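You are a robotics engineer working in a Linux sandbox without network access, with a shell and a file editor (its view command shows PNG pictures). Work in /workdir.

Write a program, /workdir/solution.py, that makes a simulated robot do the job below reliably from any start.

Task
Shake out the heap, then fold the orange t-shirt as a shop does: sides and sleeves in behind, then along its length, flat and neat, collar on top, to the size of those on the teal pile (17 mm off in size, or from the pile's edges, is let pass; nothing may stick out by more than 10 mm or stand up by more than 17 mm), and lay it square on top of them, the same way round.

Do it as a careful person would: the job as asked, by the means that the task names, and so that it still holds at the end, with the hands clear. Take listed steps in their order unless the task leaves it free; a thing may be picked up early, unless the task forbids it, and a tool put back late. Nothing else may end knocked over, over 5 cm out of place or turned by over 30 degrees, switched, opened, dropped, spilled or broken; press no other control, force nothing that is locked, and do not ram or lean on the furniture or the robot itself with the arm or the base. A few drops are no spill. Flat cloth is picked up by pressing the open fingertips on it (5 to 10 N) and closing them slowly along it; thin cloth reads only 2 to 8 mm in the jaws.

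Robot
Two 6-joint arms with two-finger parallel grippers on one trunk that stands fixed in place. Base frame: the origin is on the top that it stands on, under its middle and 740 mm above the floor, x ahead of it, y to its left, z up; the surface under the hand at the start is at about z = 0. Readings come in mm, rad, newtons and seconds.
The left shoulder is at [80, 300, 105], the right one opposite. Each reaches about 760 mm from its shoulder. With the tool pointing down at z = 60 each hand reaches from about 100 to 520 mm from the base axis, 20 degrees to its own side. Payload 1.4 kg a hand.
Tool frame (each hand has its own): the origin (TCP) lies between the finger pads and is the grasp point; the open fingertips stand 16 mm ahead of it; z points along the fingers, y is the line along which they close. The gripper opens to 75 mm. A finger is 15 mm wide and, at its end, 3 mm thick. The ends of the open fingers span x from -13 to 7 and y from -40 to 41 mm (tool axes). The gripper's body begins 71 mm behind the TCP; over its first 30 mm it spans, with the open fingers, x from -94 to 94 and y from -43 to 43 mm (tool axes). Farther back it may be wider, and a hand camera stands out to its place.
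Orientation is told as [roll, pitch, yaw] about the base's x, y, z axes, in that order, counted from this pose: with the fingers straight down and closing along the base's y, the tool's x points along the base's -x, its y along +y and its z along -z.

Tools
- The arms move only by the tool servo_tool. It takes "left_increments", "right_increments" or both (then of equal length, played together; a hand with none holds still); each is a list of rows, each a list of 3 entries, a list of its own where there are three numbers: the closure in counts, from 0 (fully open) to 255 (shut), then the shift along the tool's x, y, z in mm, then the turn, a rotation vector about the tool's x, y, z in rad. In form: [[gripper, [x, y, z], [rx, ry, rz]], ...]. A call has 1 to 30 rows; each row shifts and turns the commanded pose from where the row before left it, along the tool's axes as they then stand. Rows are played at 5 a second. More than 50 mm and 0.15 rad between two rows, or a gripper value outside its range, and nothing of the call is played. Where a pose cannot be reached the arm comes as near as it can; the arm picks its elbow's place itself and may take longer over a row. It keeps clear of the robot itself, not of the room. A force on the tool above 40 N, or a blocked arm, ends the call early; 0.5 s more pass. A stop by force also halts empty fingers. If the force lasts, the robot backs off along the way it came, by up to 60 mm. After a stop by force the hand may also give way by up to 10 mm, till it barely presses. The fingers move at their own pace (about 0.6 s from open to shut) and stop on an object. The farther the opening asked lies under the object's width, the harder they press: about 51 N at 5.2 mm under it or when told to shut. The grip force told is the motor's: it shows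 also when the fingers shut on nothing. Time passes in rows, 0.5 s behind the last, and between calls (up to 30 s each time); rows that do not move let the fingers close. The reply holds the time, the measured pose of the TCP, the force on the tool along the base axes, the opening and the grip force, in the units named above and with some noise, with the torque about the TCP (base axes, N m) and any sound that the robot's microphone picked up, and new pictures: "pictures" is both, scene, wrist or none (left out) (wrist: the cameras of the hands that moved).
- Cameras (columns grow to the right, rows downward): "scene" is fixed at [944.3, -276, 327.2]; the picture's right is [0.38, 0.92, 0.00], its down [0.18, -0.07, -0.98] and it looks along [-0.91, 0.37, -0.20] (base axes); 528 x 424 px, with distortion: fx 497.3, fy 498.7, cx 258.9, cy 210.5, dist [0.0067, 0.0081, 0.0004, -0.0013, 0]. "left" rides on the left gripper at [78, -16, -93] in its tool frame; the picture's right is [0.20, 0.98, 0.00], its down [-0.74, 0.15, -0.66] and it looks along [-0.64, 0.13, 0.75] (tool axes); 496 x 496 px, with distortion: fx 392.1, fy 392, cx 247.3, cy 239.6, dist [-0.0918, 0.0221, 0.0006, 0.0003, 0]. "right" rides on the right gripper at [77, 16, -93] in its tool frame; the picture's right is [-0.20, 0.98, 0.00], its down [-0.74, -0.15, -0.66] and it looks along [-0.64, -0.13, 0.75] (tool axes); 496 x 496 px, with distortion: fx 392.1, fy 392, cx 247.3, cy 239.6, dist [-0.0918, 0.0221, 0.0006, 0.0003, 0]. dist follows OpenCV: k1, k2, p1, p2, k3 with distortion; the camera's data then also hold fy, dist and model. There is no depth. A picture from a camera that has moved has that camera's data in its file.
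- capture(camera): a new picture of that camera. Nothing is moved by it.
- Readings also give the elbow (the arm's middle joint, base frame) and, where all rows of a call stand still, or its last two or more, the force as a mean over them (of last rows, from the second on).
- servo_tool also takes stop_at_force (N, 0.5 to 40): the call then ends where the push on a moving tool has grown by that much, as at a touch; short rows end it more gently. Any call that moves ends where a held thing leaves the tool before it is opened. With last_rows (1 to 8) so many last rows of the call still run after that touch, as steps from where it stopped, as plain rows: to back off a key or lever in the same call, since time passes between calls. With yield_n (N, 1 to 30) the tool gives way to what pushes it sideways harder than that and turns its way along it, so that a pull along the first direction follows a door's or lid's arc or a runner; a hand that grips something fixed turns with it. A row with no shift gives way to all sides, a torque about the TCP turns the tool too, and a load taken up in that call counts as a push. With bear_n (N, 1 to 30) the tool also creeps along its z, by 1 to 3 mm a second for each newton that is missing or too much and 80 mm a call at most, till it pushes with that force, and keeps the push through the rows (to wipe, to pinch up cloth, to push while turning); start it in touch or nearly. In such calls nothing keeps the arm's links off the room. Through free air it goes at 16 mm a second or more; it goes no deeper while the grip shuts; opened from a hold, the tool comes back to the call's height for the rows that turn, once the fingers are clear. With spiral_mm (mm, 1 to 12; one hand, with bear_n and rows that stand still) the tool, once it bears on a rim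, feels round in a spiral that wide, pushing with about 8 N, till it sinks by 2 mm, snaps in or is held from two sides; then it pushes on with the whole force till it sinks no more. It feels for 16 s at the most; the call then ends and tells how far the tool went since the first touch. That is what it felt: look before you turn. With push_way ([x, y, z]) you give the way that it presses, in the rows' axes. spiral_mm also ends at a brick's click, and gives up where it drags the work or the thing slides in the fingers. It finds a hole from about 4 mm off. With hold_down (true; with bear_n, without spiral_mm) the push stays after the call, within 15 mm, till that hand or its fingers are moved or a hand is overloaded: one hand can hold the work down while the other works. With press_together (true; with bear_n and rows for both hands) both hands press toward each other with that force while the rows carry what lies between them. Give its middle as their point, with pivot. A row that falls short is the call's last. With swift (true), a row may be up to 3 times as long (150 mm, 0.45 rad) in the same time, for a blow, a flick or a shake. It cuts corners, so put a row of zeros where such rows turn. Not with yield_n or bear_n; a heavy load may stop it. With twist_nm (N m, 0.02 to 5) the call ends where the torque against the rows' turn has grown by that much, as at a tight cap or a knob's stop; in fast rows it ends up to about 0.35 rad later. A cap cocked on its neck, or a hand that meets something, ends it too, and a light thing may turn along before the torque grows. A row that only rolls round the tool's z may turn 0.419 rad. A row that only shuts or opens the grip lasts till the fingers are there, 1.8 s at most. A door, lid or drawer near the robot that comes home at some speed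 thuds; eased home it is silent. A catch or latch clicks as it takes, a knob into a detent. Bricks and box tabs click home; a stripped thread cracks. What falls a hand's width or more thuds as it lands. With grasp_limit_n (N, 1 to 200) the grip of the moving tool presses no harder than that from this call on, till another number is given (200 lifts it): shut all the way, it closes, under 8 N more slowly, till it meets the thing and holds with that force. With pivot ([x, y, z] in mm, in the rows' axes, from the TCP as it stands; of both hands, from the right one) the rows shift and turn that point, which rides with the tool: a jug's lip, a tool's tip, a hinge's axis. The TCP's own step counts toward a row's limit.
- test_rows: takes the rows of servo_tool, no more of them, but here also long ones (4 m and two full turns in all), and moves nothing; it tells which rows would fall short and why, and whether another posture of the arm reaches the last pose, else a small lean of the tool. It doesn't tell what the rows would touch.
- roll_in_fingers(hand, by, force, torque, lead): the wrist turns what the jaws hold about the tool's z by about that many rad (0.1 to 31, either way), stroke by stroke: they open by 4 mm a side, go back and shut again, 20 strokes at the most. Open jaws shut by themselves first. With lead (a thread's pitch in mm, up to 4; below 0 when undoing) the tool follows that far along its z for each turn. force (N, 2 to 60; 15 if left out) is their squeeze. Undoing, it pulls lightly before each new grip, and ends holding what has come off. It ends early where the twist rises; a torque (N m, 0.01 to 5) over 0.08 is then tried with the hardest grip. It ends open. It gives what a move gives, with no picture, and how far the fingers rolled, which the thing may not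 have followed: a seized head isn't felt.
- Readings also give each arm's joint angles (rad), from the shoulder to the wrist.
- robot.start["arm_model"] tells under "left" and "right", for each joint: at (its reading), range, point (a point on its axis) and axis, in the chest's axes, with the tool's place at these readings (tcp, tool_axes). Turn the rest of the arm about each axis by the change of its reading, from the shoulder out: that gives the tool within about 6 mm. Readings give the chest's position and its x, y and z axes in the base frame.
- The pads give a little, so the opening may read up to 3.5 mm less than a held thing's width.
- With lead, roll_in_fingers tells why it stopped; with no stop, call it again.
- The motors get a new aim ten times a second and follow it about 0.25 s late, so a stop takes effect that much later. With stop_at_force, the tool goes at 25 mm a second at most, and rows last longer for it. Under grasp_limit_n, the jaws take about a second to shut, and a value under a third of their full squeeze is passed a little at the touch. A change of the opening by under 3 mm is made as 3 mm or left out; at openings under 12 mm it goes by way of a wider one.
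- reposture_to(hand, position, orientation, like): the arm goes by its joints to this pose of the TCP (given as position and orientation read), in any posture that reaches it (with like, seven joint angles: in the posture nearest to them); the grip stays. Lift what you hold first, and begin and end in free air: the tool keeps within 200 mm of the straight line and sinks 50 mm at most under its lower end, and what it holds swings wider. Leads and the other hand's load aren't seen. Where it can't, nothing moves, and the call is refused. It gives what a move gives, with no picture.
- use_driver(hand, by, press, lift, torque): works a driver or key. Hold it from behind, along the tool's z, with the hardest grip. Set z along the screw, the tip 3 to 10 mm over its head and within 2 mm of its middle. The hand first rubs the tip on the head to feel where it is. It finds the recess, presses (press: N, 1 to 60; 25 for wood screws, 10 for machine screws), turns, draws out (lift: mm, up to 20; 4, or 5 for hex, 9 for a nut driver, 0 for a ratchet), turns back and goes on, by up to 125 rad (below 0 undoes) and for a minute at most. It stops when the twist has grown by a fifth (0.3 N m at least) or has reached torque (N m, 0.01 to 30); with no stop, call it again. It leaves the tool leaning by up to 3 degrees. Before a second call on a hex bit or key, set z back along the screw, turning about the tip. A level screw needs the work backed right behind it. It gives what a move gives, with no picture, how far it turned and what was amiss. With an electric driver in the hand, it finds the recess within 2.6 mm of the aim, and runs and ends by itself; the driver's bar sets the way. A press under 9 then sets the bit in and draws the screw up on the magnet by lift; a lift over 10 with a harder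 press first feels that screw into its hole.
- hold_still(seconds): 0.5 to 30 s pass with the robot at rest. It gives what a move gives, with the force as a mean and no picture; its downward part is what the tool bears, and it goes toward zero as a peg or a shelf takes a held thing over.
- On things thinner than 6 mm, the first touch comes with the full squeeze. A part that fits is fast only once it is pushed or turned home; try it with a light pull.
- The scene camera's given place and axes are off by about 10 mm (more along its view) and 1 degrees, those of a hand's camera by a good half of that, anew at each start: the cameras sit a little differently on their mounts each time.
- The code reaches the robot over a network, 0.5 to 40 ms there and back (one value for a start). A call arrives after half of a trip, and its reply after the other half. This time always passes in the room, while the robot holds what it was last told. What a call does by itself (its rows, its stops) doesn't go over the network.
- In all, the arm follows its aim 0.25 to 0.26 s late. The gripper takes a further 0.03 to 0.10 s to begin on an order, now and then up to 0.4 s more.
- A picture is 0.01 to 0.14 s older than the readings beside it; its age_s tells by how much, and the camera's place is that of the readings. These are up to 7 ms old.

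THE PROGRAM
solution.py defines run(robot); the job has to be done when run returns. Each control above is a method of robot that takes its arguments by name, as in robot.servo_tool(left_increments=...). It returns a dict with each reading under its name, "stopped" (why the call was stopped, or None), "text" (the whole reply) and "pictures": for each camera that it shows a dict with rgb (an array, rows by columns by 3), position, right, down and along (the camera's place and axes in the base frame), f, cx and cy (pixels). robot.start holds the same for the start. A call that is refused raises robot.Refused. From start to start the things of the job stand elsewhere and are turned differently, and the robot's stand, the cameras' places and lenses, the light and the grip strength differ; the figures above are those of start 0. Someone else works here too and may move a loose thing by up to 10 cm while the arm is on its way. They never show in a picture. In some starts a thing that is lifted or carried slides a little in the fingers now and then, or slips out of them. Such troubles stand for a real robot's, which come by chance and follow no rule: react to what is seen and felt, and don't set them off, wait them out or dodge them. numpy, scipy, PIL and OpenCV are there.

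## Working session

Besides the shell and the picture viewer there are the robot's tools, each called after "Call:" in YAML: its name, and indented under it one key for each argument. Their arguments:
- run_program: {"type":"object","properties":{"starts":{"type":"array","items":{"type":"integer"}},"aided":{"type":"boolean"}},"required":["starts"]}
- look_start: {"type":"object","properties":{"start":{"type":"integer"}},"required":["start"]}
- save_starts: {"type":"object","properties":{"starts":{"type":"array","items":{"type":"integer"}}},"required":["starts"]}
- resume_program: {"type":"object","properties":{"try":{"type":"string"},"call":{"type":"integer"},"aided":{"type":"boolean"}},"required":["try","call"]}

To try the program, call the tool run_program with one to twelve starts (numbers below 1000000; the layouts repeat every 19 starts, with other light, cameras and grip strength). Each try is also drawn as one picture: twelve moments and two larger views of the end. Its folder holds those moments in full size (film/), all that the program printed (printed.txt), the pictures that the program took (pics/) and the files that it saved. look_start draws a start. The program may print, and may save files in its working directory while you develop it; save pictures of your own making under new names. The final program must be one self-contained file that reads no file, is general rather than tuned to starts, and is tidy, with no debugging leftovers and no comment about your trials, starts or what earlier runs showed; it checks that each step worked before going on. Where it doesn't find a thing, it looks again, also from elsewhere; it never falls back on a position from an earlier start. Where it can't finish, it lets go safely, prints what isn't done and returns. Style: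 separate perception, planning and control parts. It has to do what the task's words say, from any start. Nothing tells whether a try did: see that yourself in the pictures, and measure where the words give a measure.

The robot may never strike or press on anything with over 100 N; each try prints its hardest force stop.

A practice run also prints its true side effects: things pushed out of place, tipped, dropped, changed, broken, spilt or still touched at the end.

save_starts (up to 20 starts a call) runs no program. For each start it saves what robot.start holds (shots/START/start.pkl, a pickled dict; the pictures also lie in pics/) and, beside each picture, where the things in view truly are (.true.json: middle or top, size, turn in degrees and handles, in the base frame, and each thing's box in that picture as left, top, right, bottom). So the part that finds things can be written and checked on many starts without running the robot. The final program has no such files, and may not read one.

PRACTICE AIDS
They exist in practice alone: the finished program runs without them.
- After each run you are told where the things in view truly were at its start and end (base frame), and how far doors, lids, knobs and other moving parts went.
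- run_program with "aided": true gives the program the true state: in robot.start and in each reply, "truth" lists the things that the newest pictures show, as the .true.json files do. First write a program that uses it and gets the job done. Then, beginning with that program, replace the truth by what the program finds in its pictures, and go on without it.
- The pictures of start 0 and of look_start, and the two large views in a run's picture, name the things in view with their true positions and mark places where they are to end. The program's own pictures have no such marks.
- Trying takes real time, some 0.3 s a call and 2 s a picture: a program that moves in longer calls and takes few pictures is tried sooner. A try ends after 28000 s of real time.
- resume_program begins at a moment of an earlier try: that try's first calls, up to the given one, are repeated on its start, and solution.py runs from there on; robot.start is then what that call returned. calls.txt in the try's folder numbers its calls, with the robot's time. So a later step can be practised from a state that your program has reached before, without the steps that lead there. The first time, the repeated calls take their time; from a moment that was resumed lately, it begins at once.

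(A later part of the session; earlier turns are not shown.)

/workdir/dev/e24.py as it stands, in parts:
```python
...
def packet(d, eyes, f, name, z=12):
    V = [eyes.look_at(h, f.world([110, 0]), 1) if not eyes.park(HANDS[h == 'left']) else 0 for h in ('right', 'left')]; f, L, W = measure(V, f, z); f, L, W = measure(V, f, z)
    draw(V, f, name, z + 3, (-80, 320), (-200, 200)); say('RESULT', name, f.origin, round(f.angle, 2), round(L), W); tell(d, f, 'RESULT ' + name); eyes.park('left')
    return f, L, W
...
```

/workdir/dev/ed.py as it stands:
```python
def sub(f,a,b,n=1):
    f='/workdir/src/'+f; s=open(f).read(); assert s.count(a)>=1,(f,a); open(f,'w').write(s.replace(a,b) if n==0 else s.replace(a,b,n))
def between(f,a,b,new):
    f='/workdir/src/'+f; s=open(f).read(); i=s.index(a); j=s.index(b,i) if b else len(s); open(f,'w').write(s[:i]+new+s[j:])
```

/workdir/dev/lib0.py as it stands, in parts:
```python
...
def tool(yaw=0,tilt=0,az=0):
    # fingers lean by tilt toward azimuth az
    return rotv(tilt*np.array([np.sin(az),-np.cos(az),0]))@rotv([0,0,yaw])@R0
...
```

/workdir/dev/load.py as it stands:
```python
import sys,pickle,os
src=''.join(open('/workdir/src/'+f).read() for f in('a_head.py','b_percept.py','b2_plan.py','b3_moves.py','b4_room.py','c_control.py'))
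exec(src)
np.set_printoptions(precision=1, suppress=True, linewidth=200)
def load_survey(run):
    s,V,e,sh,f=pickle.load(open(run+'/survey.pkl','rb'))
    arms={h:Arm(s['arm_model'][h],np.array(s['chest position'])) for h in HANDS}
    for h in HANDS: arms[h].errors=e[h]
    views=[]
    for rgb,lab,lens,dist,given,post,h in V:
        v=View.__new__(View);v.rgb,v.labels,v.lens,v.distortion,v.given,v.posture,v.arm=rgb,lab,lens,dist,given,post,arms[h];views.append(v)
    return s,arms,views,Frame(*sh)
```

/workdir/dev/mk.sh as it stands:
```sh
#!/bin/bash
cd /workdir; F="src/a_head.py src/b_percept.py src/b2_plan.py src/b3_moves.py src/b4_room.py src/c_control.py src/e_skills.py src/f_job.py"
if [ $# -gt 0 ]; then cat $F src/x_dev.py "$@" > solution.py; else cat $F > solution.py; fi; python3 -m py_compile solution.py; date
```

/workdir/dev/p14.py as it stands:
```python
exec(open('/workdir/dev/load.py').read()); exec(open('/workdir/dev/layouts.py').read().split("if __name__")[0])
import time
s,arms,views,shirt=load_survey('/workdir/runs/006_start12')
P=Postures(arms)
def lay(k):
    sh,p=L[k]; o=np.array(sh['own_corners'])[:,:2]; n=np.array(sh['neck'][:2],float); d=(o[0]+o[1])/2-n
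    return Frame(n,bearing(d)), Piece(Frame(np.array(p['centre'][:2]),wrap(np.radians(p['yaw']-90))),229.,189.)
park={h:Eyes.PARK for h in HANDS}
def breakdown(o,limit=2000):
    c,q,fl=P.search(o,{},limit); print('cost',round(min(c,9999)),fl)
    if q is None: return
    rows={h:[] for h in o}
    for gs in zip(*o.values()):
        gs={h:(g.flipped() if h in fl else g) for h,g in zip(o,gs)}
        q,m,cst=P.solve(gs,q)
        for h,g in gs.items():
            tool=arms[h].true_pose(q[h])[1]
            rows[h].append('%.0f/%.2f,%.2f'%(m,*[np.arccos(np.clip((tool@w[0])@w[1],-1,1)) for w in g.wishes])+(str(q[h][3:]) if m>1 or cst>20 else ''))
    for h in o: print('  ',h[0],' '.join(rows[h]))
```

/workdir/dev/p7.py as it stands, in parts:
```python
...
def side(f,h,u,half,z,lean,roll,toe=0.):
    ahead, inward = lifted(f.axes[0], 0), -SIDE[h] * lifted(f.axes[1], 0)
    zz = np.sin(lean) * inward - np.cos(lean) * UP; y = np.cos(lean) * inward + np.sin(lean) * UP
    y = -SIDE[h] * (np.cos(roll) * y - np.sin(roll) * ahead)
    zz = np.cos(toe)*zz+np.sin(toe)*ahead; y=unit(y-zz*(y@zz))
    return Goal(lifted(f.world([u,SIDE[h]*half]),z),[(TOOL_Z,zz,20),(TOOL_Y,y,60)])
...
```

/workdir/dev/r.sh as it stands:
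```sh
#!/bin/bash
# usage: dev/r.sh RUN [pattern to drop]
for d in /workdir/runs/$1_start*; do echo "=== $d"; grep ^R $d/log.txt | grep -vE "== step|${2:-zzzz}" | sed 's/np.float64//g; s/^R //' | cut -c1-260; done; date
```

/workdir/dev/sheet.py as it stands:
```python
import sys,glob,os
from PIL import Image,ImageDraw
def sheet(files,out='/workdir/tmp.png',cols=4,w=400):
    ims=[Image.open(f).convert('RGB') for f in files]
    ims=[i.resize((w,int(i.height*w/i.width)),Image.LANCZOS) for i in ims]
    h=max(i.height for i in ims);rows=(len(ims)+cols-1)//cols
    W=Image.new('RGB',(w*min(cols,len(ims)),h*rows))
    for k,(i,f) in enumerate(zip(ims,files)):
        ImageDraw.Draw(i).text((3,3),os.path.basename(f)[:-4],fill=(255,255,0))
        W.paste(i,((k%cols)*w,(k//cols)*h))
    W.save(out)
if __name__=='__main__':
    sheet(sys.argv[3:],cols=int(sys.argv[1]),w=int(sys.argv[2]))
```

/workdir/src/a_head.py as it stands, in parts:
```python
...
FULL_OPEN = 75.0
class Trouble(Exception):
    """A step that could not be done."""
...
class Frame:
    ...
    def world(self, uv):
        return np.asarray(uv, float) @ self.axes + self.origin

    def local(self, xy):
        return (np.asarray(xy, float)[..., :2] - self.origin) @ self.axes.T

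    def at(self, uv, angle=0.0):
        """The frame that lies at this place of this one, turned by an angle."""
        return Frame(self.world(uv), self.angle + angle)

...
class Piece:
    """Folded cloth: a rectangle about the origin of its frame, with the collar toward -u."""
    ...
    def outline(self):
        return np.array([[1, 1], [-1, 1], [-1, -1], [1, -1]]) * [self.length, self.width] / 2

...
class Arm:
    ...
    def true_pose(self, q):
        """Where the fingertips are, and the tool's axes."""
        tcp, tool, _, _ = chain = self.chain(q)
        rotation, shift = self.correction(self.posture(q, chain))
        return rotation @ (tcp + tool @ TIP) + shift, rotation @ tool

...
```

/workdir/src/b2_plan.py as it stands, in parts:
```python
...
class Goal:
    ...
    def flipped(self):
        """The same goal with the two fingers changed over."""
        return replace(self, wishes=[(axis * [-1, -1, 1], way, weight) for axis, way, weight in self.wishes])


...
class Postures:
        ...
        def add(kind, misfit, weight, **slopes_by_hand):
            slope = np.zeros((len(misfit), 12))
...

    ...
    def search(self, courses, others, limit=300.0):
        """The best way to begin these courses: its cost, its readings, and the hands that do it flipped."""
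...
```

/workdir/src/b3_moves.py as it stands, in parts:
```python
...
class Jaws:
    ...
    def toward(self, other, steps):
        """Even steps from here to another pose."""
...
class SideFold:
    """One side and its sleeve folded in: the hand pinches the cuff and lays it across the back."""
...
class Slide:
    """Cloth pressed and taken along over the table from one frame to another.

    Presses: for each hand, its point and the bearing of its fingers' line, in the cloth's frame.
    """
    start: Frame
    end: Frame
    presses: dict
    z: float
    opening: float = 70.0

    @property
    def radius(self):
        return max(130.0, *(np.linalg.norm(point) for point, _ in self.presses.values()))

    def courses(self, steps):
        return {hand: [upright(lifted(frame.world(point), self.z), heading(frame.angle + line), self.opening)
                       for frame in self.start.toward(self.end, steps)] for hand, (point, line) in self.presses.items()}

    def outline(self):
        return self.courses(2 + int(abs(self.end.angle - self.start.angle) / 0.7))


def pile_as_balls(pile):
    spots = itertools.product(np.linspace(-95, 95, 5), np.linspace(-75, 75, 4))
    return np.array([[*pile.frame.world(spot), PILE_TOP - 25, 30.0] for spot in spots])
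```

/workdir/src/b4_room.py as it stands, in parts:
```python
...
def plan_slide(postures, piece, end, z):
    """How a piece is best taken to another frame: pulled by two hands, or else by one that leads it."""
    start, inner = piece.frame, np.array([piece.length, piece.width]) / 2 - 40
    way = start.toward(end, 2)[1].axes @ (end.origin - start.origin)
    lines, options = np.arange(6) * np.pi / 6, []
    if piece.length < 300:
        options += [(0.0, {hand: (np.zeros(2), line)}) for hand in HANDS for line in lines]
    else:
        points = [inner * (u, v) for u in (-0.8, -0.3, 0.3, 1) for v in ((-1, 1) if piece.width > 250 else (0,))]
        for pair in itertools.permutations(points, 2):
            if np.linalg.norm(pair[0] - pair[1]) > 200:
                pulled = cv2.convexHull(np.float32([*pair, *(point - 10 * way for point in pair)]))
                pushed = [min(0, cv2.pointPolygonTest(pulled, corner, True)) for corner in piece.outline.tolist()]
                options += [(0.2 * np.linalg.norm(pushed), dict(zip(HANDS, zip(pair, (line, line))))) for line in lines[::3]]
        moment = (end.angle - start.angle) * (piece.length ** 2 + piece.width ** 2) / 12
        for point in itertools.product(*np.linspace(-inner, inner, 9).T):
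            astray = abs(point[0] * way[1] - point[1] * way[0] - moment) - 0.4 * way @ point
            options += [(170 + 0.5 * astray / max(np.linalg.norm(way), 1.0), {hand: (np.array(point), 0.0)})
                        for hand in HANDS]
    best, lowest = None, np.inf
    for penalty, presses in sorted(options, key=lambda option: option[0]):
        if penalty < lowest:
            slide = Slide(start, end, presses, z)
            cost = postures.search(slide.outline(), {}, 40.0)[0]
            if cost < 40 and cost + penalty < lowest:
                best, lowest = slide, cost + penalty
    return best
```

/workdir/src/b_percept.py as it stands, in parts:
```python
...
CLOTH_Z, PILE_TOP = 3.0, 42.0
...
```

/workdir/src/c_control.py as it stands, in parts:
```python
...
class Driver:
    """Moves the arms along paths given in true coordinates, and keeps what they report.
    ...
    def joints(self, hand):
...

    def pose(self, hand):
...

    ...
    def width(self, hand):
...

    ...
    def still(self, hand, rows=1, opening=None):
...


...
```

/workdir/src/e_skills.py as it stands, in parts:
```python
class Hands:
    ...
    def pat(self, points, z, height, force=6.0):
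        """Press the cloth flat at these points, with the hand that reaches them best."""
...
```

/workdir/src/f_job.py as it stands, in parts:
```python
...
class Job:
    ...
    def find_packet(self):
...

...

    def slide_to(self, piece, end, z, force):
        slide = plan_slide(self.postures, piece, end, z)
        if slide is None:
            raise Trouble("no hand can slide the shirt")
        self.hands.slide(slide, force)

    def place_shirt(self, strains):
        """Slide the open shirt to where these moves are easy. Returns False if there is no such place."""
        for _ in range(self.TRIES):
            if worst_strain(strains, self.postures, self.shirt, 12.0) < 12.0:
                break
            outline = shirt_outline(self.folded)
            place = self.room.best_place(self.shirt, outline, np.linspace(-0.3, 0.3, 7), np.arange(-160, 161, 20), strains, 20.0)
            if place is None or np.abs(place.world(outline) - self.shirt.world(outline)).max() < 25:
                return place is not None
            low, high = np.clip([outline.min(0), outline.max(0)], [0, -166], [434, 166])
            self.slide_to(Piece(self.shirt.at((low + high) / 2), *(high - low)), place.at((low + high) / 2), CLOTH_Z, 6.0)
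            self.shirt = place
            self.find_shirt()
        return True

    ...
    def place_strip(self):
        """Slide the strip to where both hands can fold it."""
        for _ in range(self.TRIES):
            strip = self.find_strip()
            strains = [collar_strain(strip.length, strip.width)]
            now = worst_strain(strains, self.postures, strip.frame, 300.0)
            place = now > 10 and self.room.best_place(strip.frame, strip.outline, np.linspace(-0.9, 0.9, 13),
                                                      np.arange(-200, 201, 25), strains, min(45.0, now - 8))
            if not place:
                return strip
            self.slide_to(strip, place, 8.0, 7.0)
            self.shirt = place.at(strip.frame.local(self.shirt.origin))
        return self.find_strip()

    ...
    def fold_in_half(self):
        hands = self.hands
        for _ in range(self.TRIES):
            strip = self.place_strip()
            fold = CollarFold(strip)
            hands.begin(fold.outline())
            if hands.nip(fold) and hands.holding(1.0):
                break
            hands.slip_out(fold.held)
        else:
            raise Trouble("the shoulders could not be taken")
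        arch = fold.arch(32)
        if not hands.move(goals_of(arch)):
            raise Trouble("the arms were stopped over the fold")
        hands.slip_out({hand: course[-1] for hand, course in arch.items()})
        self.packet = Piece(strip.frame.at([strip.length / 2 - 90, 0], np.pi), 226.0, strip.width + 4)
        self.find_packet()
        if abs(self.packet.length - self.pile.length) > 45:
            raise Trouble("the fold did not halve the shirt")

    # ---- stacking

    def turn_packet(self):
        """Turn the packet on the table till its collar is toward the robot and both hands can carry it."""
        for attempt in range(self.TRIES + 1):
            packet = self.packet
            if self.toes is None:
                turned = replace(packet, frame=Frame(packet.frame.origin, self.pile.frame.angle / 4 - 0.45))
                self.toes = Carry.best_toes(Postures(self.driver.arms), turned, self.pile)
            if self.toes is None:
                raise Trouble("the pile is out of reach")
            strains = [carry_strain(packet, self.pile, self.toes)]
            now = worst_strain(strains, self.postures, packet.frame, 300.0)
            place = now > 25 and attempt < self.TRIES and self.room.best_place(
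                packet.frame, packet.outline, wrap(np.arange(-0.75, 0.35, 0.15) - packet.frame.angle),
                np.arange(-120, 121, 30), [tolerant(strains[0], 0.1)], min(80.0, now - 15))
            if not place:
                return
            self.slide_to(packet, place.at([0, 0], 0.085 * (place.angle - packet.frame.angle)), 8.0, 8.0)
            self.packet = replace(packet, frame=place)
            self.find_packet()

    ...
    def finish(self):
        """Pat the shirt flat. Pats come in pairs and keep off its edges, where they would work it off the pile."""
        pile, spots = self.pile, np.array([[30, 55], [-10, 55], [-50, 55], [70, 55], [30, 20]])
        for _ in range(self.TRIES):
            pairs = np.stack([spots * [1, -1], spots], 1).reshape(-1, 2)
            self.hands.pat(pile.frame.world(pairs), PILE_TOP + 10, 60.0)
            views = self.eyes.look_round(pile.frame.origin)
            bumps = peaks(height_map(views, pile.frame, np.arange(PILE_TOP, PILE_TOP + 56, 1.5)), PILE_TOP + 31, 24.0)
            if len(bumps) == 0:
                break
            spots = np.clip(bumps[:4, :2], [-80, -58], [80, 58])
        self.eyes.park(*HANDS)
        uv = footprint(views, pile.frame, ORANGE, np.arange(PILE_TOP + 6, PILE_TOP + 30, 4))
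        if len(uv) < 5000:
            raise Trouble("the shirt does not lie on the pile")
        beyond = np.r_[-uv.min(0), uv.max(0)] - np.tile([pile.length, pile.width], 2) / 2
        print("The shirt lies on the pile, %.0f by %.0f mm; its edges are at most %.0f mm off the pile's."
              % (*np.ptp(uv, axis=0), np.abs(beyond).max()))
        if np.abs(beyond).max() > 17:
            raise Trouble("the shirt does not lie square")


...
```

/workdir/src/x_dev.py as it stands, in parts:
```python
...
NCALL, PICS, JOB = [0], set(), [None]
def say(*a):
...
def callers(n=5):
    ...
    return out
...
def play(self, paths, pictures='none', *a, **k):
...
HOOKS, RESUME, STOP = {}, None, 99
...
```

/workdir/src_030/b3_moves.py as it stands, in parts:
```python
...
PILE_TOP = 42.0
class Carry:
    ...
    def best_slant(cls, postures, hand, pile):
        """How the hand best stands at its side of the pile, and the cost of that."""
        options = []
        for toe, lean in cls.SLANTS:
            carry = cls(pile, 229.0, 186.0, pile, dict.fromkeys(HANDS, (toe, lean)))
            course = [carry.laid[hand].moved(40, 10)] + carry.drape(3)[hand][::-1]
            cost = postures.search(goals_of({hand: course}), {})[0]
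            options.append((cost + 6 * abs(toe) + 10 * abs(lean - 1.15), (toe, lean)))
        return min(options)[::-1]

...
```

View /workdir/tmp.png

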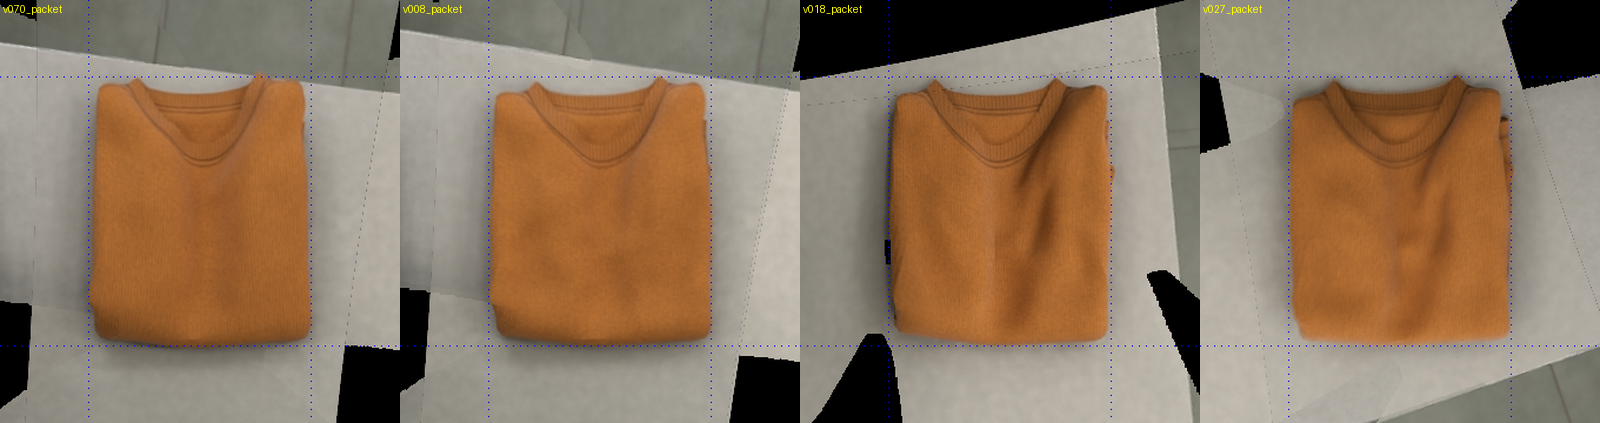

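```bash
cd /workdir && python3 - <<'EOF'
exec(open('dev/ed.py').read())
sub('b4_room.py', """    lines, options = np.arange(6) * np.pi / 6, []
    if piece.length < 300:
        options += [(0.0, {hand: (np.zeros(2), line)}) for hand in HANDS for line in lines]
""", """    options = []
    if piece.length < 300:                  # the fingers stand on its two ridges, not in the groove between them
        options += [(20 * abs(lag - 0.2), {hand: (np.zeros(2), np.pi / 2 - lag * np.sign(end.angle - start.angle))})
                    for hand in HANDS for lag in (0.0, 0.2, 0.45)]
""")
sub('b4_room.py', """dict(zip(HANDS, zip(pair, (line, line))))) for line in lines[::3]]""", """dict(zip(HANDS, zip(pair, (line, line)))))
                            for line in (0.0, np.pi / 2)]""")
between('f_job.py', "    def slide_to(self", "    def place_shirt", '''    def slide_to(self, piece, end, z, force):
        """Slide a piece to another frame, or half way there if no hand can do that. Returns the frame it went to."""
        for goal in (end, piece.frame.toward(end, 2)[1]):
            slide = plan_slide(self.postures, piece, goal, z)
            if slide:
                self.hands.slide(slide, force)
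                return goal
        raise Trouble("no hand can slide the shirt")

''')
sub('f_job.py', """            self.slide_to(Piece(self.shirt.at((low + high) / 2), *(high - low)), place.at((low + high) / 2), CLOTH_Z, 6.0)
            self.shirt = place
""", """            middle = (low + high) / 2
            self.shirt = self.slide_to(Piece(self.shirt.at(middle), *(high - low)), place.at(middle), CLOTH_Z, 6.0).at(-middle)
""")
sub('f_job.py', """            self.slide_to(strip, place, 8.0, 7.0)
            self.shirt = place.at(strip.frame.local(self.shirt.origin))
""", """            self.shirt = self.slide_to(strip, place, 8.0, 7.0).at(strip.frame.local(self.shirt.origin))
""")
sub('f_job.py', """            self.slide_to(packet, place.at([0, 0], 0.085 * (place.angle - packet.frame.angle)), 8.0, 8.0)
            self.packet = replace(packet, frame=place)
""", """            beyond = place.at([0, 0], 0.06 * (place.angle - packet.frame.angle))    # the cloth lags behind the fingers
            self.packet = replace(packet, frame=self.slide_to(packet, beyond, 8.0, 8.0))
""")
sub('f_job.py', "        for attempt in range(self.TRIES + 1):\n            packet = self.packet", "        for left in range(self.TRIES + 1, -1, -1):\n            packet = self.packet")
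sub('f_job.py', "place = now > 25 and attempt < self.TRIES and", "place = now > 25 and left and")
sub('f_job.py', """            raise Trouble("the fold did not halve the shirt")
""", """            raise Trouble("the fold did not halve the shirt")
        hands.pat(self.packet.frame.world(in_pairs([[-30, 58], [10, 58], [50, 58]])), 8.0, 55.0)
        self.find_packet()
""")
sub('f_job.py', """        pile, spots = self.pile, np.array([[30, 55], [-10, 55], [-50, 55], [70, 55], [30, 20]])
        for _ in range(self.TRIES):
            pairs = np.stack([spots * [1, -1], spots], 1).reshape(-1, 2)
            self.hands.pat(pile.frame.world(pairs), PILE_TOP + 10, 60.0)
""", """        pile, spots = self.pile, [[30, 55], [-10, 55], [-50, 55], [70, 55], [30, 20]]
        for _ in range(self.TRIES):
            self.hands.pat(pile.frame.world(in_pairs(spots)), PILE_TOP + 10, 60.0)
""")
sub('b3_moves.py', "def pile_as_balls(pile):", '''def in_pairs(spots):
    """Each spot on a piece, after its mirror image on the other side."""
    return np.array([[u, side * v] for u, v in spots for side in (-1, 1)])


def pile_as_balls(pile):''')
sub('b3_moves.py', "    opening: float = 70.0\n\n    @property\n    def radius", "    opening: float = FULL_OPEN\n\n    @property\n    def radius")
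EOF
grep "== step" runs/033_start16/log.txt | head -4
cat > dev/e30.py <<'EOF'

RESUME = ('033_start16', 2); STOP = 3
_follow = Driver.follow
def follow(self, courses, pictures="none", **options):
    if callers()[0] != 'take_sleeve_over': return _follow(self, courses, pictures, **options)
    (h, c), = courses.items()
    self.play({h: self.still(h)}, 'both')
    for k in range(0, 16, 2):
        _follow(self, {h: c[k:k + 2]}, 'both')
        sh = JOB[0].shirt; tip, tool = self.pose(h); A = np.eye(3); A[:2, :2] = sh.axes
        say('R   tip', np.r_[sh.local(tip), tip[2]], 'y', A @ tool[:, 1] * 100, 'z', A @ tool[:, 2] * 100, 'q', self.joints(h) * 100, self.width(h))
Driver.follow = follow
PICS.add('let_go')
EOF
dev/mk.sh dev/e30.py
```

```text
R == step 0 finding the shirt and the pile at call 0 t 0 real 0
R == step 1 laying the shirt out within reach at call 5 t 8 real 9
R == step 2 folding in a side and its sleeve at call 9 t 16 real 77
R == step 3 folding in a side and its sleeve at call 24 t 93 real 297
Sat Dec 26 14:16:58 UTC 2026
```

Call:
resume_program:
  try: "033_start16"
  call: 9
  aided: true

```text
start 16: the program ran to its end; ended at 67 s after 24 calls; force stops 0; side effects: none; picture: runs/038_start16/film.png
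truly, at the start (base frame, mm): orange t-shirt middle [463.0, -340.0, 2.0], its own corners (two of the hem, then the upper outer ends) [[446.0, -55.0, 2.0], [727.0, -233.0, 2.0], [614.0, -572.0, 3.0], [188.0, -301.0, 3.0]], the middle of its top edge [354.0, -511.0, 2.0], 100% lying open; folded teal t-shirt middle [219.0, 76.0, 31.0], turned 150.0 degrees; folded teal t-shirt middle [221.0, 60.0, 10.0], turned 147.0 degrees
truly, at the end (base frame, mm): orange t-shirt middle [459.0, -341.0, 3.0], its own corners (two of the hem, then the upper outer ends) [[451.0, -57.0, 2.0], [727.0, -244.0, 2.0], [538.0, -568.0, 1.0], [192.0, -305.0, 2.0]], the middle of its top edge [353.0, -509.0, 2.0], 100% lying open; folded teal t-shirt middle [219.0, 76.0, 31.0], turned 150.0 degrees; folded teal t-shirt middle [221.0, 60.0, 10.0], turned 147.0 degrees
TROUBLE Trouble('the sleeve could not be taken over')
```

```bash
cd /workdir && dev/r.sh 038; ls runs/038_start16/pics/*.png | wc -l;  python3 dev/sheet.py 6 330 $(ls runs/038_start16/pics/*_scene.png | tail -11) runs/038_start16/pics/000_scene.png $(ls runs/038_start16/pics/*_right.png | tail -13 | head -12)
```

```text
=== /workdir/runs/038_start16
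  plan ['fold_side', 'run'] 25 ['right']
  sleeve [1. 2.] 0.0 0.91
  pinch 5 [75.0, 0.0]
shirt 11 (360,-514,1.02) [] 
  shirt own [[435, 166, 2], [432, -167, 2], [67, -219, 2], [89, 252, 2]] neck [2. 4.] top 26.0 open 1.0
  plan ['fold_side', 'run'] 44 []
  sleeve [-13.  21.] -0.2 0.58
  pinch 16 [75.0, 0.0]
shirt 22 (356,-514,1.00) [] 
  shirt own [[436, 166, 2], [427, -167, 2], [52, -182, 1], [87, 251, 2]] neck [2. 5.] top 38.0 open 1.0
  plan ['fold_side', 'run'] 25 ['right']
  sleeve [-15.  24.] -0.12 0.42
TROUBLE Trouble('the sleeve could not be taken over') 
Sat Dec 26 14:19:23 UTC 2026
20Traceback (most recent call last):
  File "/workdir/dev/sheet.py", line 13, in <module>
    sheet(sys.argv[3:],cols=int(sys.argv[1]),w=int(sys.argv[2]))
    ~~~~~^^^^^^^^^^^^^^^^^^^^^^^^^^^^^^^^^^^^^^^^^^^^^^^^^^^^^^^
  File "/workdir/dev/sheet.py", line 4, in sheet
    ims=[Image.open(f).convert('RGB') for f in files]
         ~~~~~~~~~~^^^
    fp = builtins.open(filename, "rb")
FileNotFoundError: [Errno 2] No such file or directory: 'runs/038_start16/pics/000_scene.png'
```

View /workdir/tmp.png

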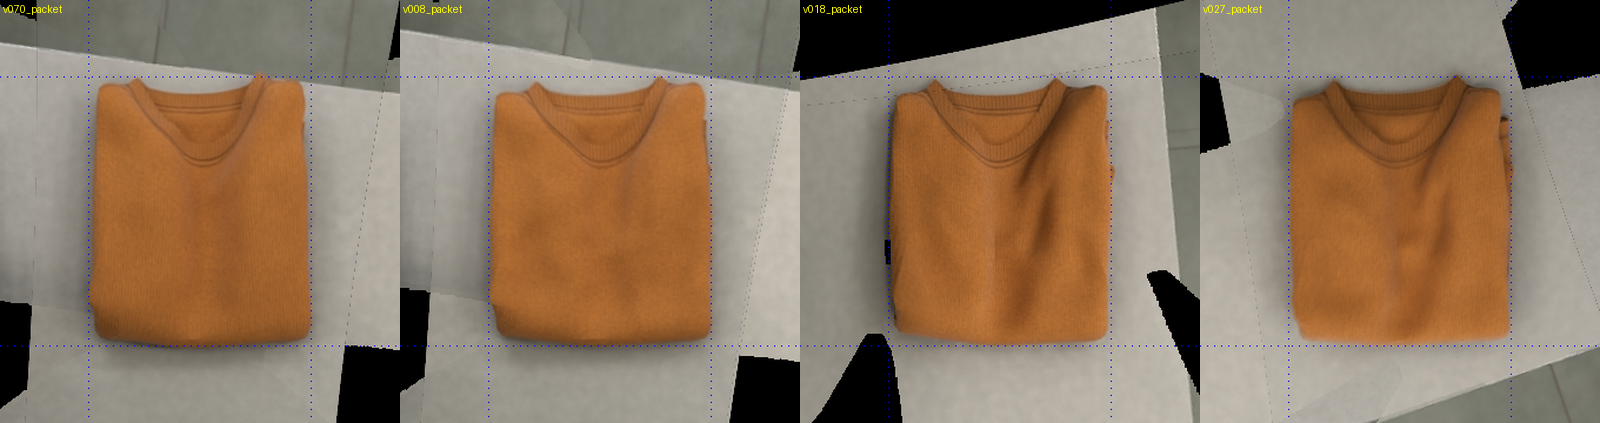

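```bash
cd /workdir && cat runs/038_start16/log.txt | cut -c1-190 | head -30; python3 dev/sheet.py 4 480 $(ls runs/038_start16/pics/*.png | head -12)
```

```text
R == step 2 folding in a side and its sleeve at call 0 t 16 real 10
R   plan ['fold_side', 'run'] 25 ['right']
  [1] travel<look_from<take_sleeve_over t=20.9 real=14 r aim[ 600.6 -544.2   57. ] off[-5.2  6.8 -7.5] z[  6 -77 -64] F[-2.6 -0.3 -0.4] e=0.63 w=75.0 
R   sleeve [1. 2.] 0.0 0.91
  [2] move<descend<pinch           t=22.3 real=17 r aim[ 606.6 -542.2   16. ] off[-0.1  8.   9.2] z[ 10 -73 -68] F[-2.6  0.6  2.5] e=0.61 w=28.8 
  [3] move<pinch<take_sleeve_over  t=23.2 real=21 r aim[ 606.9 -547.8    2.1] off[ 1.9 11.1  8.5] z[ 13 -63 -76] F[-1.2  0.6  5.5] e=0.64 w=28.8 
  [4] move<pinch<take_sleeve_over  t=24.4 real=26 r aim[ 591.5 -532.7  -49.3] off[16.7 -1.6 53.6] z[ 12 -60 -79] F[-1.3  0.  10.1] e=0.61 w=28.5 
  [5] move<pinch<take_sleeve_over  t=26.3 real=34 r aim[ 570.9 -532.5  -44.3] off[23.9 -4.3 47.1] z[  9 -57 -82] F[0.9 1.7 9. ] e=0.63 w=0.0 
R   pinch 5 [75.0, 0.0]
  [6] let_go<take_sleeve_over<fold_side t=27.4 real=40 r aim[ 570.9 -532.5  -44.3] off[24.9 -4.2 49.1] z[  9 -57 -82] F[0.7 0.1 9. ] e=0.62 w=33.6 
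  [7] follow<follow<let_go         t=30.2 real=52 r aim[ 570.9 -532.5   20.7] off[-0.5  7.4 -4.9] z[  1 -50 -87] F[-0.1 -0.2  0.3] e=0.63 w=33.9 
  [8] travel<look_from<look_at     t=34.8 real=60 r aim[ 432.5 -449.8  278.8] off[ 2.3  1.6 -7.9] z[ 49   8 -87] F[ 0.6 -0.9  0.2] e=1.17 w=75.0 
  [9] travel<look_from<look_at     t=36.4 real=61 r aim[ 527.2 -274.8  280. ] off[-5.1  3.7 -3.8] z[ 47  29 -84] F[-1.6  0.1  0.3] e=0.88 w=75.0 
  [10] travel<look_from<look_at     t=38.0 real=63 r aim[ 396.2 -191.1  278.8] off[-0.4  2.  -1.4] z[ 35  37 -86] F[-0.7 -0.2  1.4] e=1.36 w=75.0 
  [11] travel<look_from<look_at     t=39.5 real=64 r aim[ 306.1 -359.   268.5] off[ 1.8  0.7 -4.9] z[ 52   6 -85] F[-0.1 -0.2  0.5] e=1.75 w=75.0 
   match (358,-511,1.01) 0.95 0.91
R shirt 11 (360,-514,1.02) [] 
R   shirt own [[435, 166, 2], [432, -167, 2], [67, -219, 2], [89, 252, 2]] neck [2. 4.] top 26.0 open 1.0
R   plan ['fold_side', 'run'] 44 []
  [12] travel<look_from<take_sleeve_over t=43.1 real=68 r aim[ 606.6 -542.    57. ] off[-3.   8.1 -8.3] z[  9 -88 -46] F[0.4 0.  0.7] e=0.65 w=75.0 
R   sleeve [-13.  21.] -0.2 0.58
  [13] move<descend<pinch           t=44.7 real=70 r aim[ 585.5 -540.9   16. ] off[-3.7  7.9 -6.2] z[  5 -72 -69] F[-1.5 -0.1  0.2] e=0.65 w=29.7 
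  [14] move<pinch<take_sleeve_over  t=45.4 real=73 r aim[ 588.5 -546.5    2.1] off[-0.3  6.2  7.4] z[  9 -66 -74] F[0.6 0.8 3.6] e=0.63 w=29.7 
  [15] move<pinch<take_sleeve_over  t=46.4 real=76 r aim[ 569.1 -531.8  -39.5] off[17.5 -7.6 45.8] z[  9 -65 -75] F[-0.7  1.1 10.5] e=0.61 w=29.4 
  [16] move<pinch<take_sleeve_over  t=48.3 real=82 r aim[ 551.4 -528.5  -35.5] off[26.5 -9.  39.3] z[  5 -65 -76] F[0.8 0.  8.8] e=0.65 w=0.0 
R   pinch 16 [75.0, 0.0]
  [17] let_go<take_sleeve_over<fold_side t=49.6 real=87 r aim[ 551.4 -528.5  -35.5] off[29.1 -9.7 42.7] z[  6 -65 -76] F[ 0.8 -0.2  9.8] e=0.61 w=33.6 
  [18] follow<follow<let_go         t=51.6 real=94 r aim[ 551.4 -528.5   29.5] off[ -4.3   8.  -18.3] z[ -4 -63 -77] F[-2.3  0.3 -1. ] e=0.65 w=33.9 
  [19] travel<look_from<look_at     t=53.6 real=101 r aim[ 436.8 -449.2  278.8] off[ 3.3  1.6 -5.1] z[ 50   7 -86] F[ 0.9 -0.3  1. ] e=1.15 w=75.0 
  [20] travel<look_from<look_at     t=55.2 real=102 r aim[ 528.8 -272.8  280.1] off[-4.4  5.  -3. ] z[ 46  29 -84] F[-1.3 -0.6  0.3] e=0.84 w=75.0 
```

View /workdir/tmp.png

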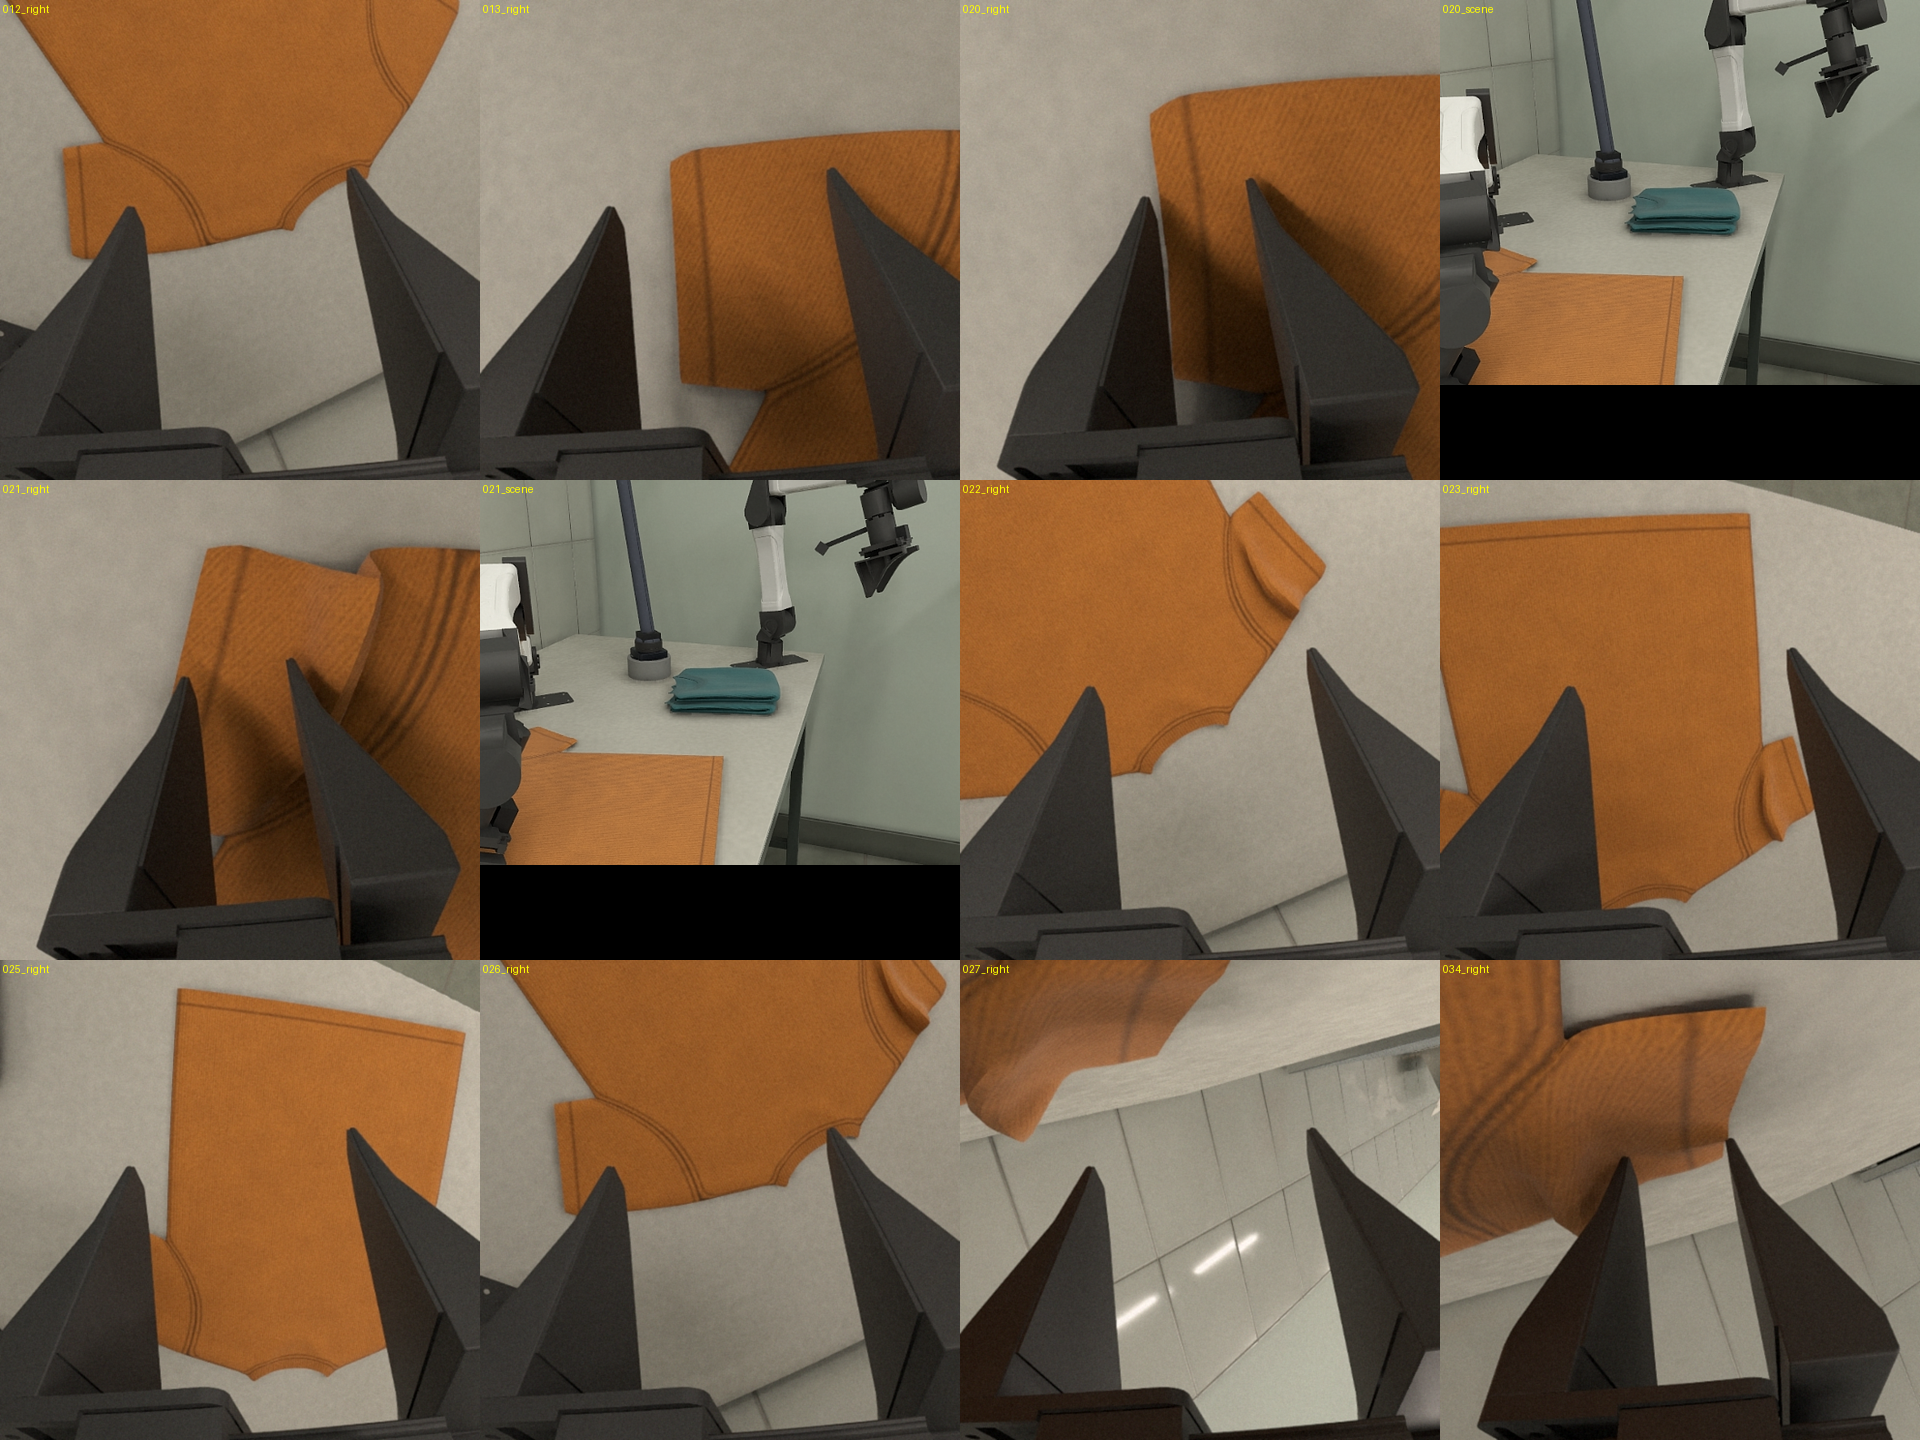

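```bash
cd /workdir && cat dev/q1.py; echo ------; cat dev/p17.py; echo -----; cat dev/layouts.py | head -20
```

```text
exec(open('/workdir/dev/load.py').read())
np.set_printoptions(precision=2)
def arms_of(k):
    s,e,sh,f=pickle.load(open(f'/workdir/cache/{k}.pkl','rb'))
    arms={h:Arm(s['arm_model'][h],np.array(s['chest position'])) for h in HANDS}
    for h in HANDS: arms[h].errors=e[h]
    return arms,Frame(*sh)
if __name__=='__main__':
  for k,strip in ((14,Piece(Frame(np.array([297,-31.]),.04),431,182)),(6,Piece(Frame(np.array([313,-39.]),-.11),430,186)),(17,Piece(Frame(np.array([294,-4.]),-.04),435,182))):
    arms,_=arms_of(k); P=Postures(arms)
    c,q,fl=P.search(CollarFold(strip).outline(),{})
    print(k,c,fl)
    for h in HANDS:
        b=Body(arms[h],q[h]); print(h,q[h],b.tip, 'tool x',b.tool[:,0])
        if h=='left': print(np.c_[b.balls,Body.RADII].round()[[3,7,8,11,12,13,14,15,16,17,18,19]].astype(int).tolist())
  print(arms['left'].limits)
------
exec(open('/workdir/dev/p14.py').read())
def fmt(f): return 'None' if f is None else '(%d,%d,%.2f)'%(*f.origin,f.angle)
def sl(s): return None if s is None else {h[0]:p[0].round().tolist() for h,p in s.presses.items()}
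def R(c): return round(min(999,c))
for k in map(int,sys.argv[1:]):
    sh,pile=lay(k); P.obstacles=pile_as_balls(pile); t=time.time()
    room=Room(arms,sh); room.set_pile(pile)
    S=[side_strain(1),side_strain(-1),collar_strain(436,178,201)]
    out=[k,fmt(sh),[R(n(P,sh,300)) for n in S]]
    for needs in (S,S[:2]):
        if worst_strain(needs,P,sh,12)<12: out.append('stay'); break
        f=room.best_place(sh,OUTLINE,np.linspace(-.3,.3,7),np.arange(-160,161,20),needs,20); out+=[fmt(f),round(time.time()-t)]
        if f is not None:
            out+=[[R(n(P,f,300)) for n in S],sl(plan_slide(P,Piece(sh.at([209,0]),451.,333.),f.at([209,0]),3.))]; sh=f; break
    st=Piece(sh.at([201,0]),436.,178.); need=[collar_strain(436,178)]
    if worst_strain(need,P,st.frame,10)>10:
        f=room.best_place(st.frame,st.outline,np.linspace(-.9,.9,13),np.arange(-200,201,25),need,45); out+=['| strip',fmt(f and f.at([-218,0])),round(time.time()-t)]
        if f: out+=[R(need[0](P,f,300)),sl(plan_slide(P,st,f,8.))]; st=replace(st,frame=f)
    pk=Piece(st.frame.at([218+22-113,0],np.pi),226.,182.)
    slants=Carry.best_toes(Postures(arms),replace(pk,frame=Frame(pk.frame.origin,-.45)),pile); need=carry_strain(pk,pile,slants)
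    f=room.best_place(pk.frame,pk.outline,wrap(np.arange(-.75,.2,.15)-pk.frame.angle),np.arange(-120,121,30),[need],25)
    out+=['| packet',fmt(pk.frame),fmt(f),round(time.time()-t)]
    if f:
        out+=[R(need(P,f,100)),np.round(list(slants.values()),1),sl(plan_slide(P,pk,f,8.))]
    print(*out,round(time.time()-t),flush=True)
-----
import json,glob,numpy as np
L={}
for s in range(19):
    th={}
    for f in glob.glob(f'/workdir/shots/{s}/pics/*.true.json'):
        t=json.load(open(f)); t=t['things'] if isinstance(t,dict) else t
        for x in t: th[(x['name'],round(x['centre'][2]/10))]=x
    sh=[x for k,x in th.items() if 'orange' in k[0]]; pl=sorted([x for k,x in th.items() if 'teal' in k[0]],key=lambda x:-x['centre'][2])
    L[s]=(sh[0] if sh else None,pl[0] if pl else None)
if __name__=='__main__':
  for s,(sh,p) in L.items():
    o=np.array(sh['own_corners'])[:,:2]; n=np.array(sh['neck'][:2]); d=(o[0]+o[1])/2-n; a=np.degrees(np.arctan2(d[1],d[0]))
    out=f'{s:2d} neck {n} ang {a:5.0f}'
    if p:
        c=np.array(p['centre'][:2]); y=np.radians(p['yaw']-90); e=np.array([np.cos(y),np.sin(y)]); w=np.array([-e[1],e[0]])
        for F in ([60,300],[60,-300]):
            out+=f" | pile {c} {p['yaw']-90:4.0f}" if F[1]>0 else ' | R'
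            out+=' collar %3.0f fold %3.0f left %3.0f right %3.0f'%tuple(np.linalg.norm(q-F) for q in (c-114*e,c+114*e,c+94*w,c-94*w))
    print(out)
```

```bash
cd /workdir && cat dev/load.py dev/p14.py | head -60; cat > dev/p19.py <<'EOF'
exec(open('/workdir/dev/p14.py').read())
np.set_printoptions(precision=2,suppress=True)
for k in range(19):
    sh,pile=lay(k); P.obstacles=pile_as_balls(pile); out=[]
    for side in (-1,1):
        f=SideFold(side)
        for h in HANDS:
            o={h:f.outline(sh)}; c,q,fl=P.search(o,{},60)
            if q:
                path,_,_=P.follow({h:[g.flipped() if fl else g for g in o[h]]},q)
                T=[arms[h].true_pose(p[0])[1] for p in path[h]]
                out.append('%+d %s %2.0f lean %.2f tilt %.2f e %.2f|'%(side,h[0],c,np.arccos(-T[0][2,2]),T[0][2,1],path[h][0][0][2]))
    print(k,*out)
EOF
python3 dev/p19.py
```

```text
import sys,pickle,os
src=''.join(open('/workdir/src/'+f).read() for f in('a_head.py','b_percept.py','b2_plan.py','b3_moves.py','b4_room.py','c_control.py'))
exec(src)
np.set_printoptions(precision=1, suppress=True, linewidth=200)
def load_survey(run):
    s,V,e,sh,f=pickle.load(open(run+'/survey.pkl','rb'))
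    arms={h:Arm(s['arm_model'][h],np.array(s['chest position'])) for h in HANDS}
    for h in HANDS: arms[h].errors=e[h]
    views=[]
    for rgb,lab,lens,dist,given,post,h in V:
        v=View.__new__(View);v.rgb,v.labels,v.lens,v.distortion,v.given,v.posture,v.arm=rgb,lab,lens,dist,given,post,arms[h];views.append(v)
    return s,arms,views,Frame(*sh)
exec(open('/workdir/dev/load.py').read()); exec(open('/workdir/dev/layouts.py').read().split("if __name__")[0])
import time
s,arms,views,shirt=load_survey('/workdir/runs/006_start12')
P=Postures(arms)
def lay(k):
    sh,p=L[k]; o=np.array(sh['own_corners'])[:,:2]; n=np.array(sh['neck'][:2],float); d=(o[0]+o[1])/2-n
    return Frame(n,bearing(d)), Piece(Frame(np.array(p['centre'][:2]),wrap(np.radians(p['yaw']-90))),229.,189.)
park={h:Eyes.PARK for h in HANDS}
def breakdown(o,limit=2000):
    c,q,fl=P.search(o,{},limit); print('cost',round(min(c,9999)),fl)
    if q is None: return
    rows={h:[] for h in o}
    for gs in zip(*o.values()):
        gs={h:(g.flipped() if h in fl else g) for h,g in zip(o,gs)}
        q,m,cst=P.solve(gs,q)
        for h,g in gs.items():
            tool=arms[h].true_pose(q[h])[1]
            rows[h].append('%.0f/%.2f,%.2f'%(m,*[np.arccos(np.clip((tool@w[0])@w[1],-1,1)) for w in g.wishes])+(str(q[h][3:]) if m>1 or cst>20 else ''))
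    for h in o: print('  ',h[0],' '.join(rows[h]))
0 -1 l  4 lean 0.00 tilt 0.00 e 0.81| -1 r 52 lean 0.27 tilt -0.07 e 2.63| +1 l  6 lean 0.06 tilt -0.00 e 2.34| +1 r 11 lean 0.43 tilt 0.02 e 0.55|
1 -1 r 10 lean 0.37 tilt 0.01 e 2.32| +1 l 11 lean 0.00 tilt -0.00 e 2.24| +1 r  4 lean 0.00 tilt -0.00 e 1.28|
2 -1 l 15 lean 0.53 tilt -0.03 e 0.55| -1 r 19 lean 0.54 tilt 0.00 e 2.19| +1 l  9 lean 0.27 tilt 0.00 e 2.23| +1 r  5 lean 0.00 tilt -0.00 e 0.74|
3 -1 r  4 lean 0.00 tilt 0.00 e 0.86|
4 -1 l 17 lean 0.60 tilt -0.04 e 0.55| -1 r 19 lean 0.55 tilt 0.00 e 2.19| +1 l  9 lean 0.21 tilt 0.00 e 2.24| +1 r  4 lean 0.00 tilt -0.00 e 0.79|
5 -1 l  5 lean 0.15 tilt -0.01 e 0.55| -1 r 11 lean 0.47 tilt -0.00 e 2.19| +1 l 13 lean 0.54 tilt 0.00 e 2.18| +1 r  5 lean 0.19 tilt 0.01 e 0.55|
6 -1 l 43 lean 0.69 tilt -0.12 e 0.55| +1 l 10 lean 0.00 tilt 0.00 e 2.28| +1 r  4 lean 0.00 tilt -0.00 e 1.16|
7 -1 l  4 lean 0.00 tilt 0.00 e 0.73| +1 l 15 lean 0.43 tilt -0.00 e 2.20| +1 r 10 lean 0.38 tilt 0.02 e 0.55|
8 -1 l  7 lean 0.10 tilt -0.01 e 0.55| +1 l  7 lean 0.04 tilt -0.00 e 2.31| +1 r  9 lean 0.33 tilt 0.02 e 0.55|
9 -1 l  7 lean 0.02 tilt -0.00 e 0.55| -1 r 28 lean 0.53 tilt -0.00 e 2.21| +1 l 15 lean 0.41 tilt -0.00 e 2.19| +1 r  7 lean 0.30 tilt 0.01 e 0.55|
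10 -1 l 54 lean 0.69 tilt -0.19 e 0.55| -1 r  5 lean 0.00 tilt -0.00 e 2.46| +1 l 11 lean 0.00 tilt -0.00 e 2.32| +1 r  4 lean 0.00 tilt -0.00 e 1.31|
11 -1 l 57 lean 0.69 tilt -0.16 e 0.55| +1 l 11 lean 0.00 tilt 0.00 e 2.22| +1 r  5 lean 0.00 tilt -0.00 e 1.24|
12 -1 l  9 lean 0.22 tilt -0.02 e 0.55| -1 r 21 lean 0.56 tilt -0.00 e 2.20| +1 l  8 lean 0.18 tilt -0.00 e 2.25| +1 r  6 lean 0.23 tilt 0.01 e 0.55|
13 -1 l 37 lean 0.68 tilt -0.11 e 0.55| +1 l 10 lean 0.00 tilt -0.00 e 2.24| +1 r  4 lean 0.00 tilt -0.00 e 0.94|
14 -1 r  4 lean 0.00 tilt -0.00 e 2.39| +1 l 15 lean 0.00 tilt 0.00 e 1.93| +1 r  4 lean 0.00 tilt -0.00 e 1.60|
15 -1 l 36 lean 0.71 tilt 0.12 e 0.55| -1 r 17 lean 0.52 tilt 0.00 e 2.22| +1 l  9 lean 0.15 tilt 0.00 e 2.30| +1 r  4 lean 0.00 tilt -0.00 e 1.00|
16 -1 r 13 lean 0.52 tilt -0.02 e 0.55| +1 r 10 lean 0.39 tilt 0.00 e 2.24|
17 -1 l  8 lean 0.23 tilt -0.01 e 0.55| +1 l 11 lean 0.44 tilt 0.00 e 2.19| +1 r  6 lean 0.15 tilt 0.01 e 0.55|
18 -1 r 15 lean 0.41 tilt -0.02 e 0.55| +1 r 10 lean 0.42 tilt 0.00 e 2.20|
```

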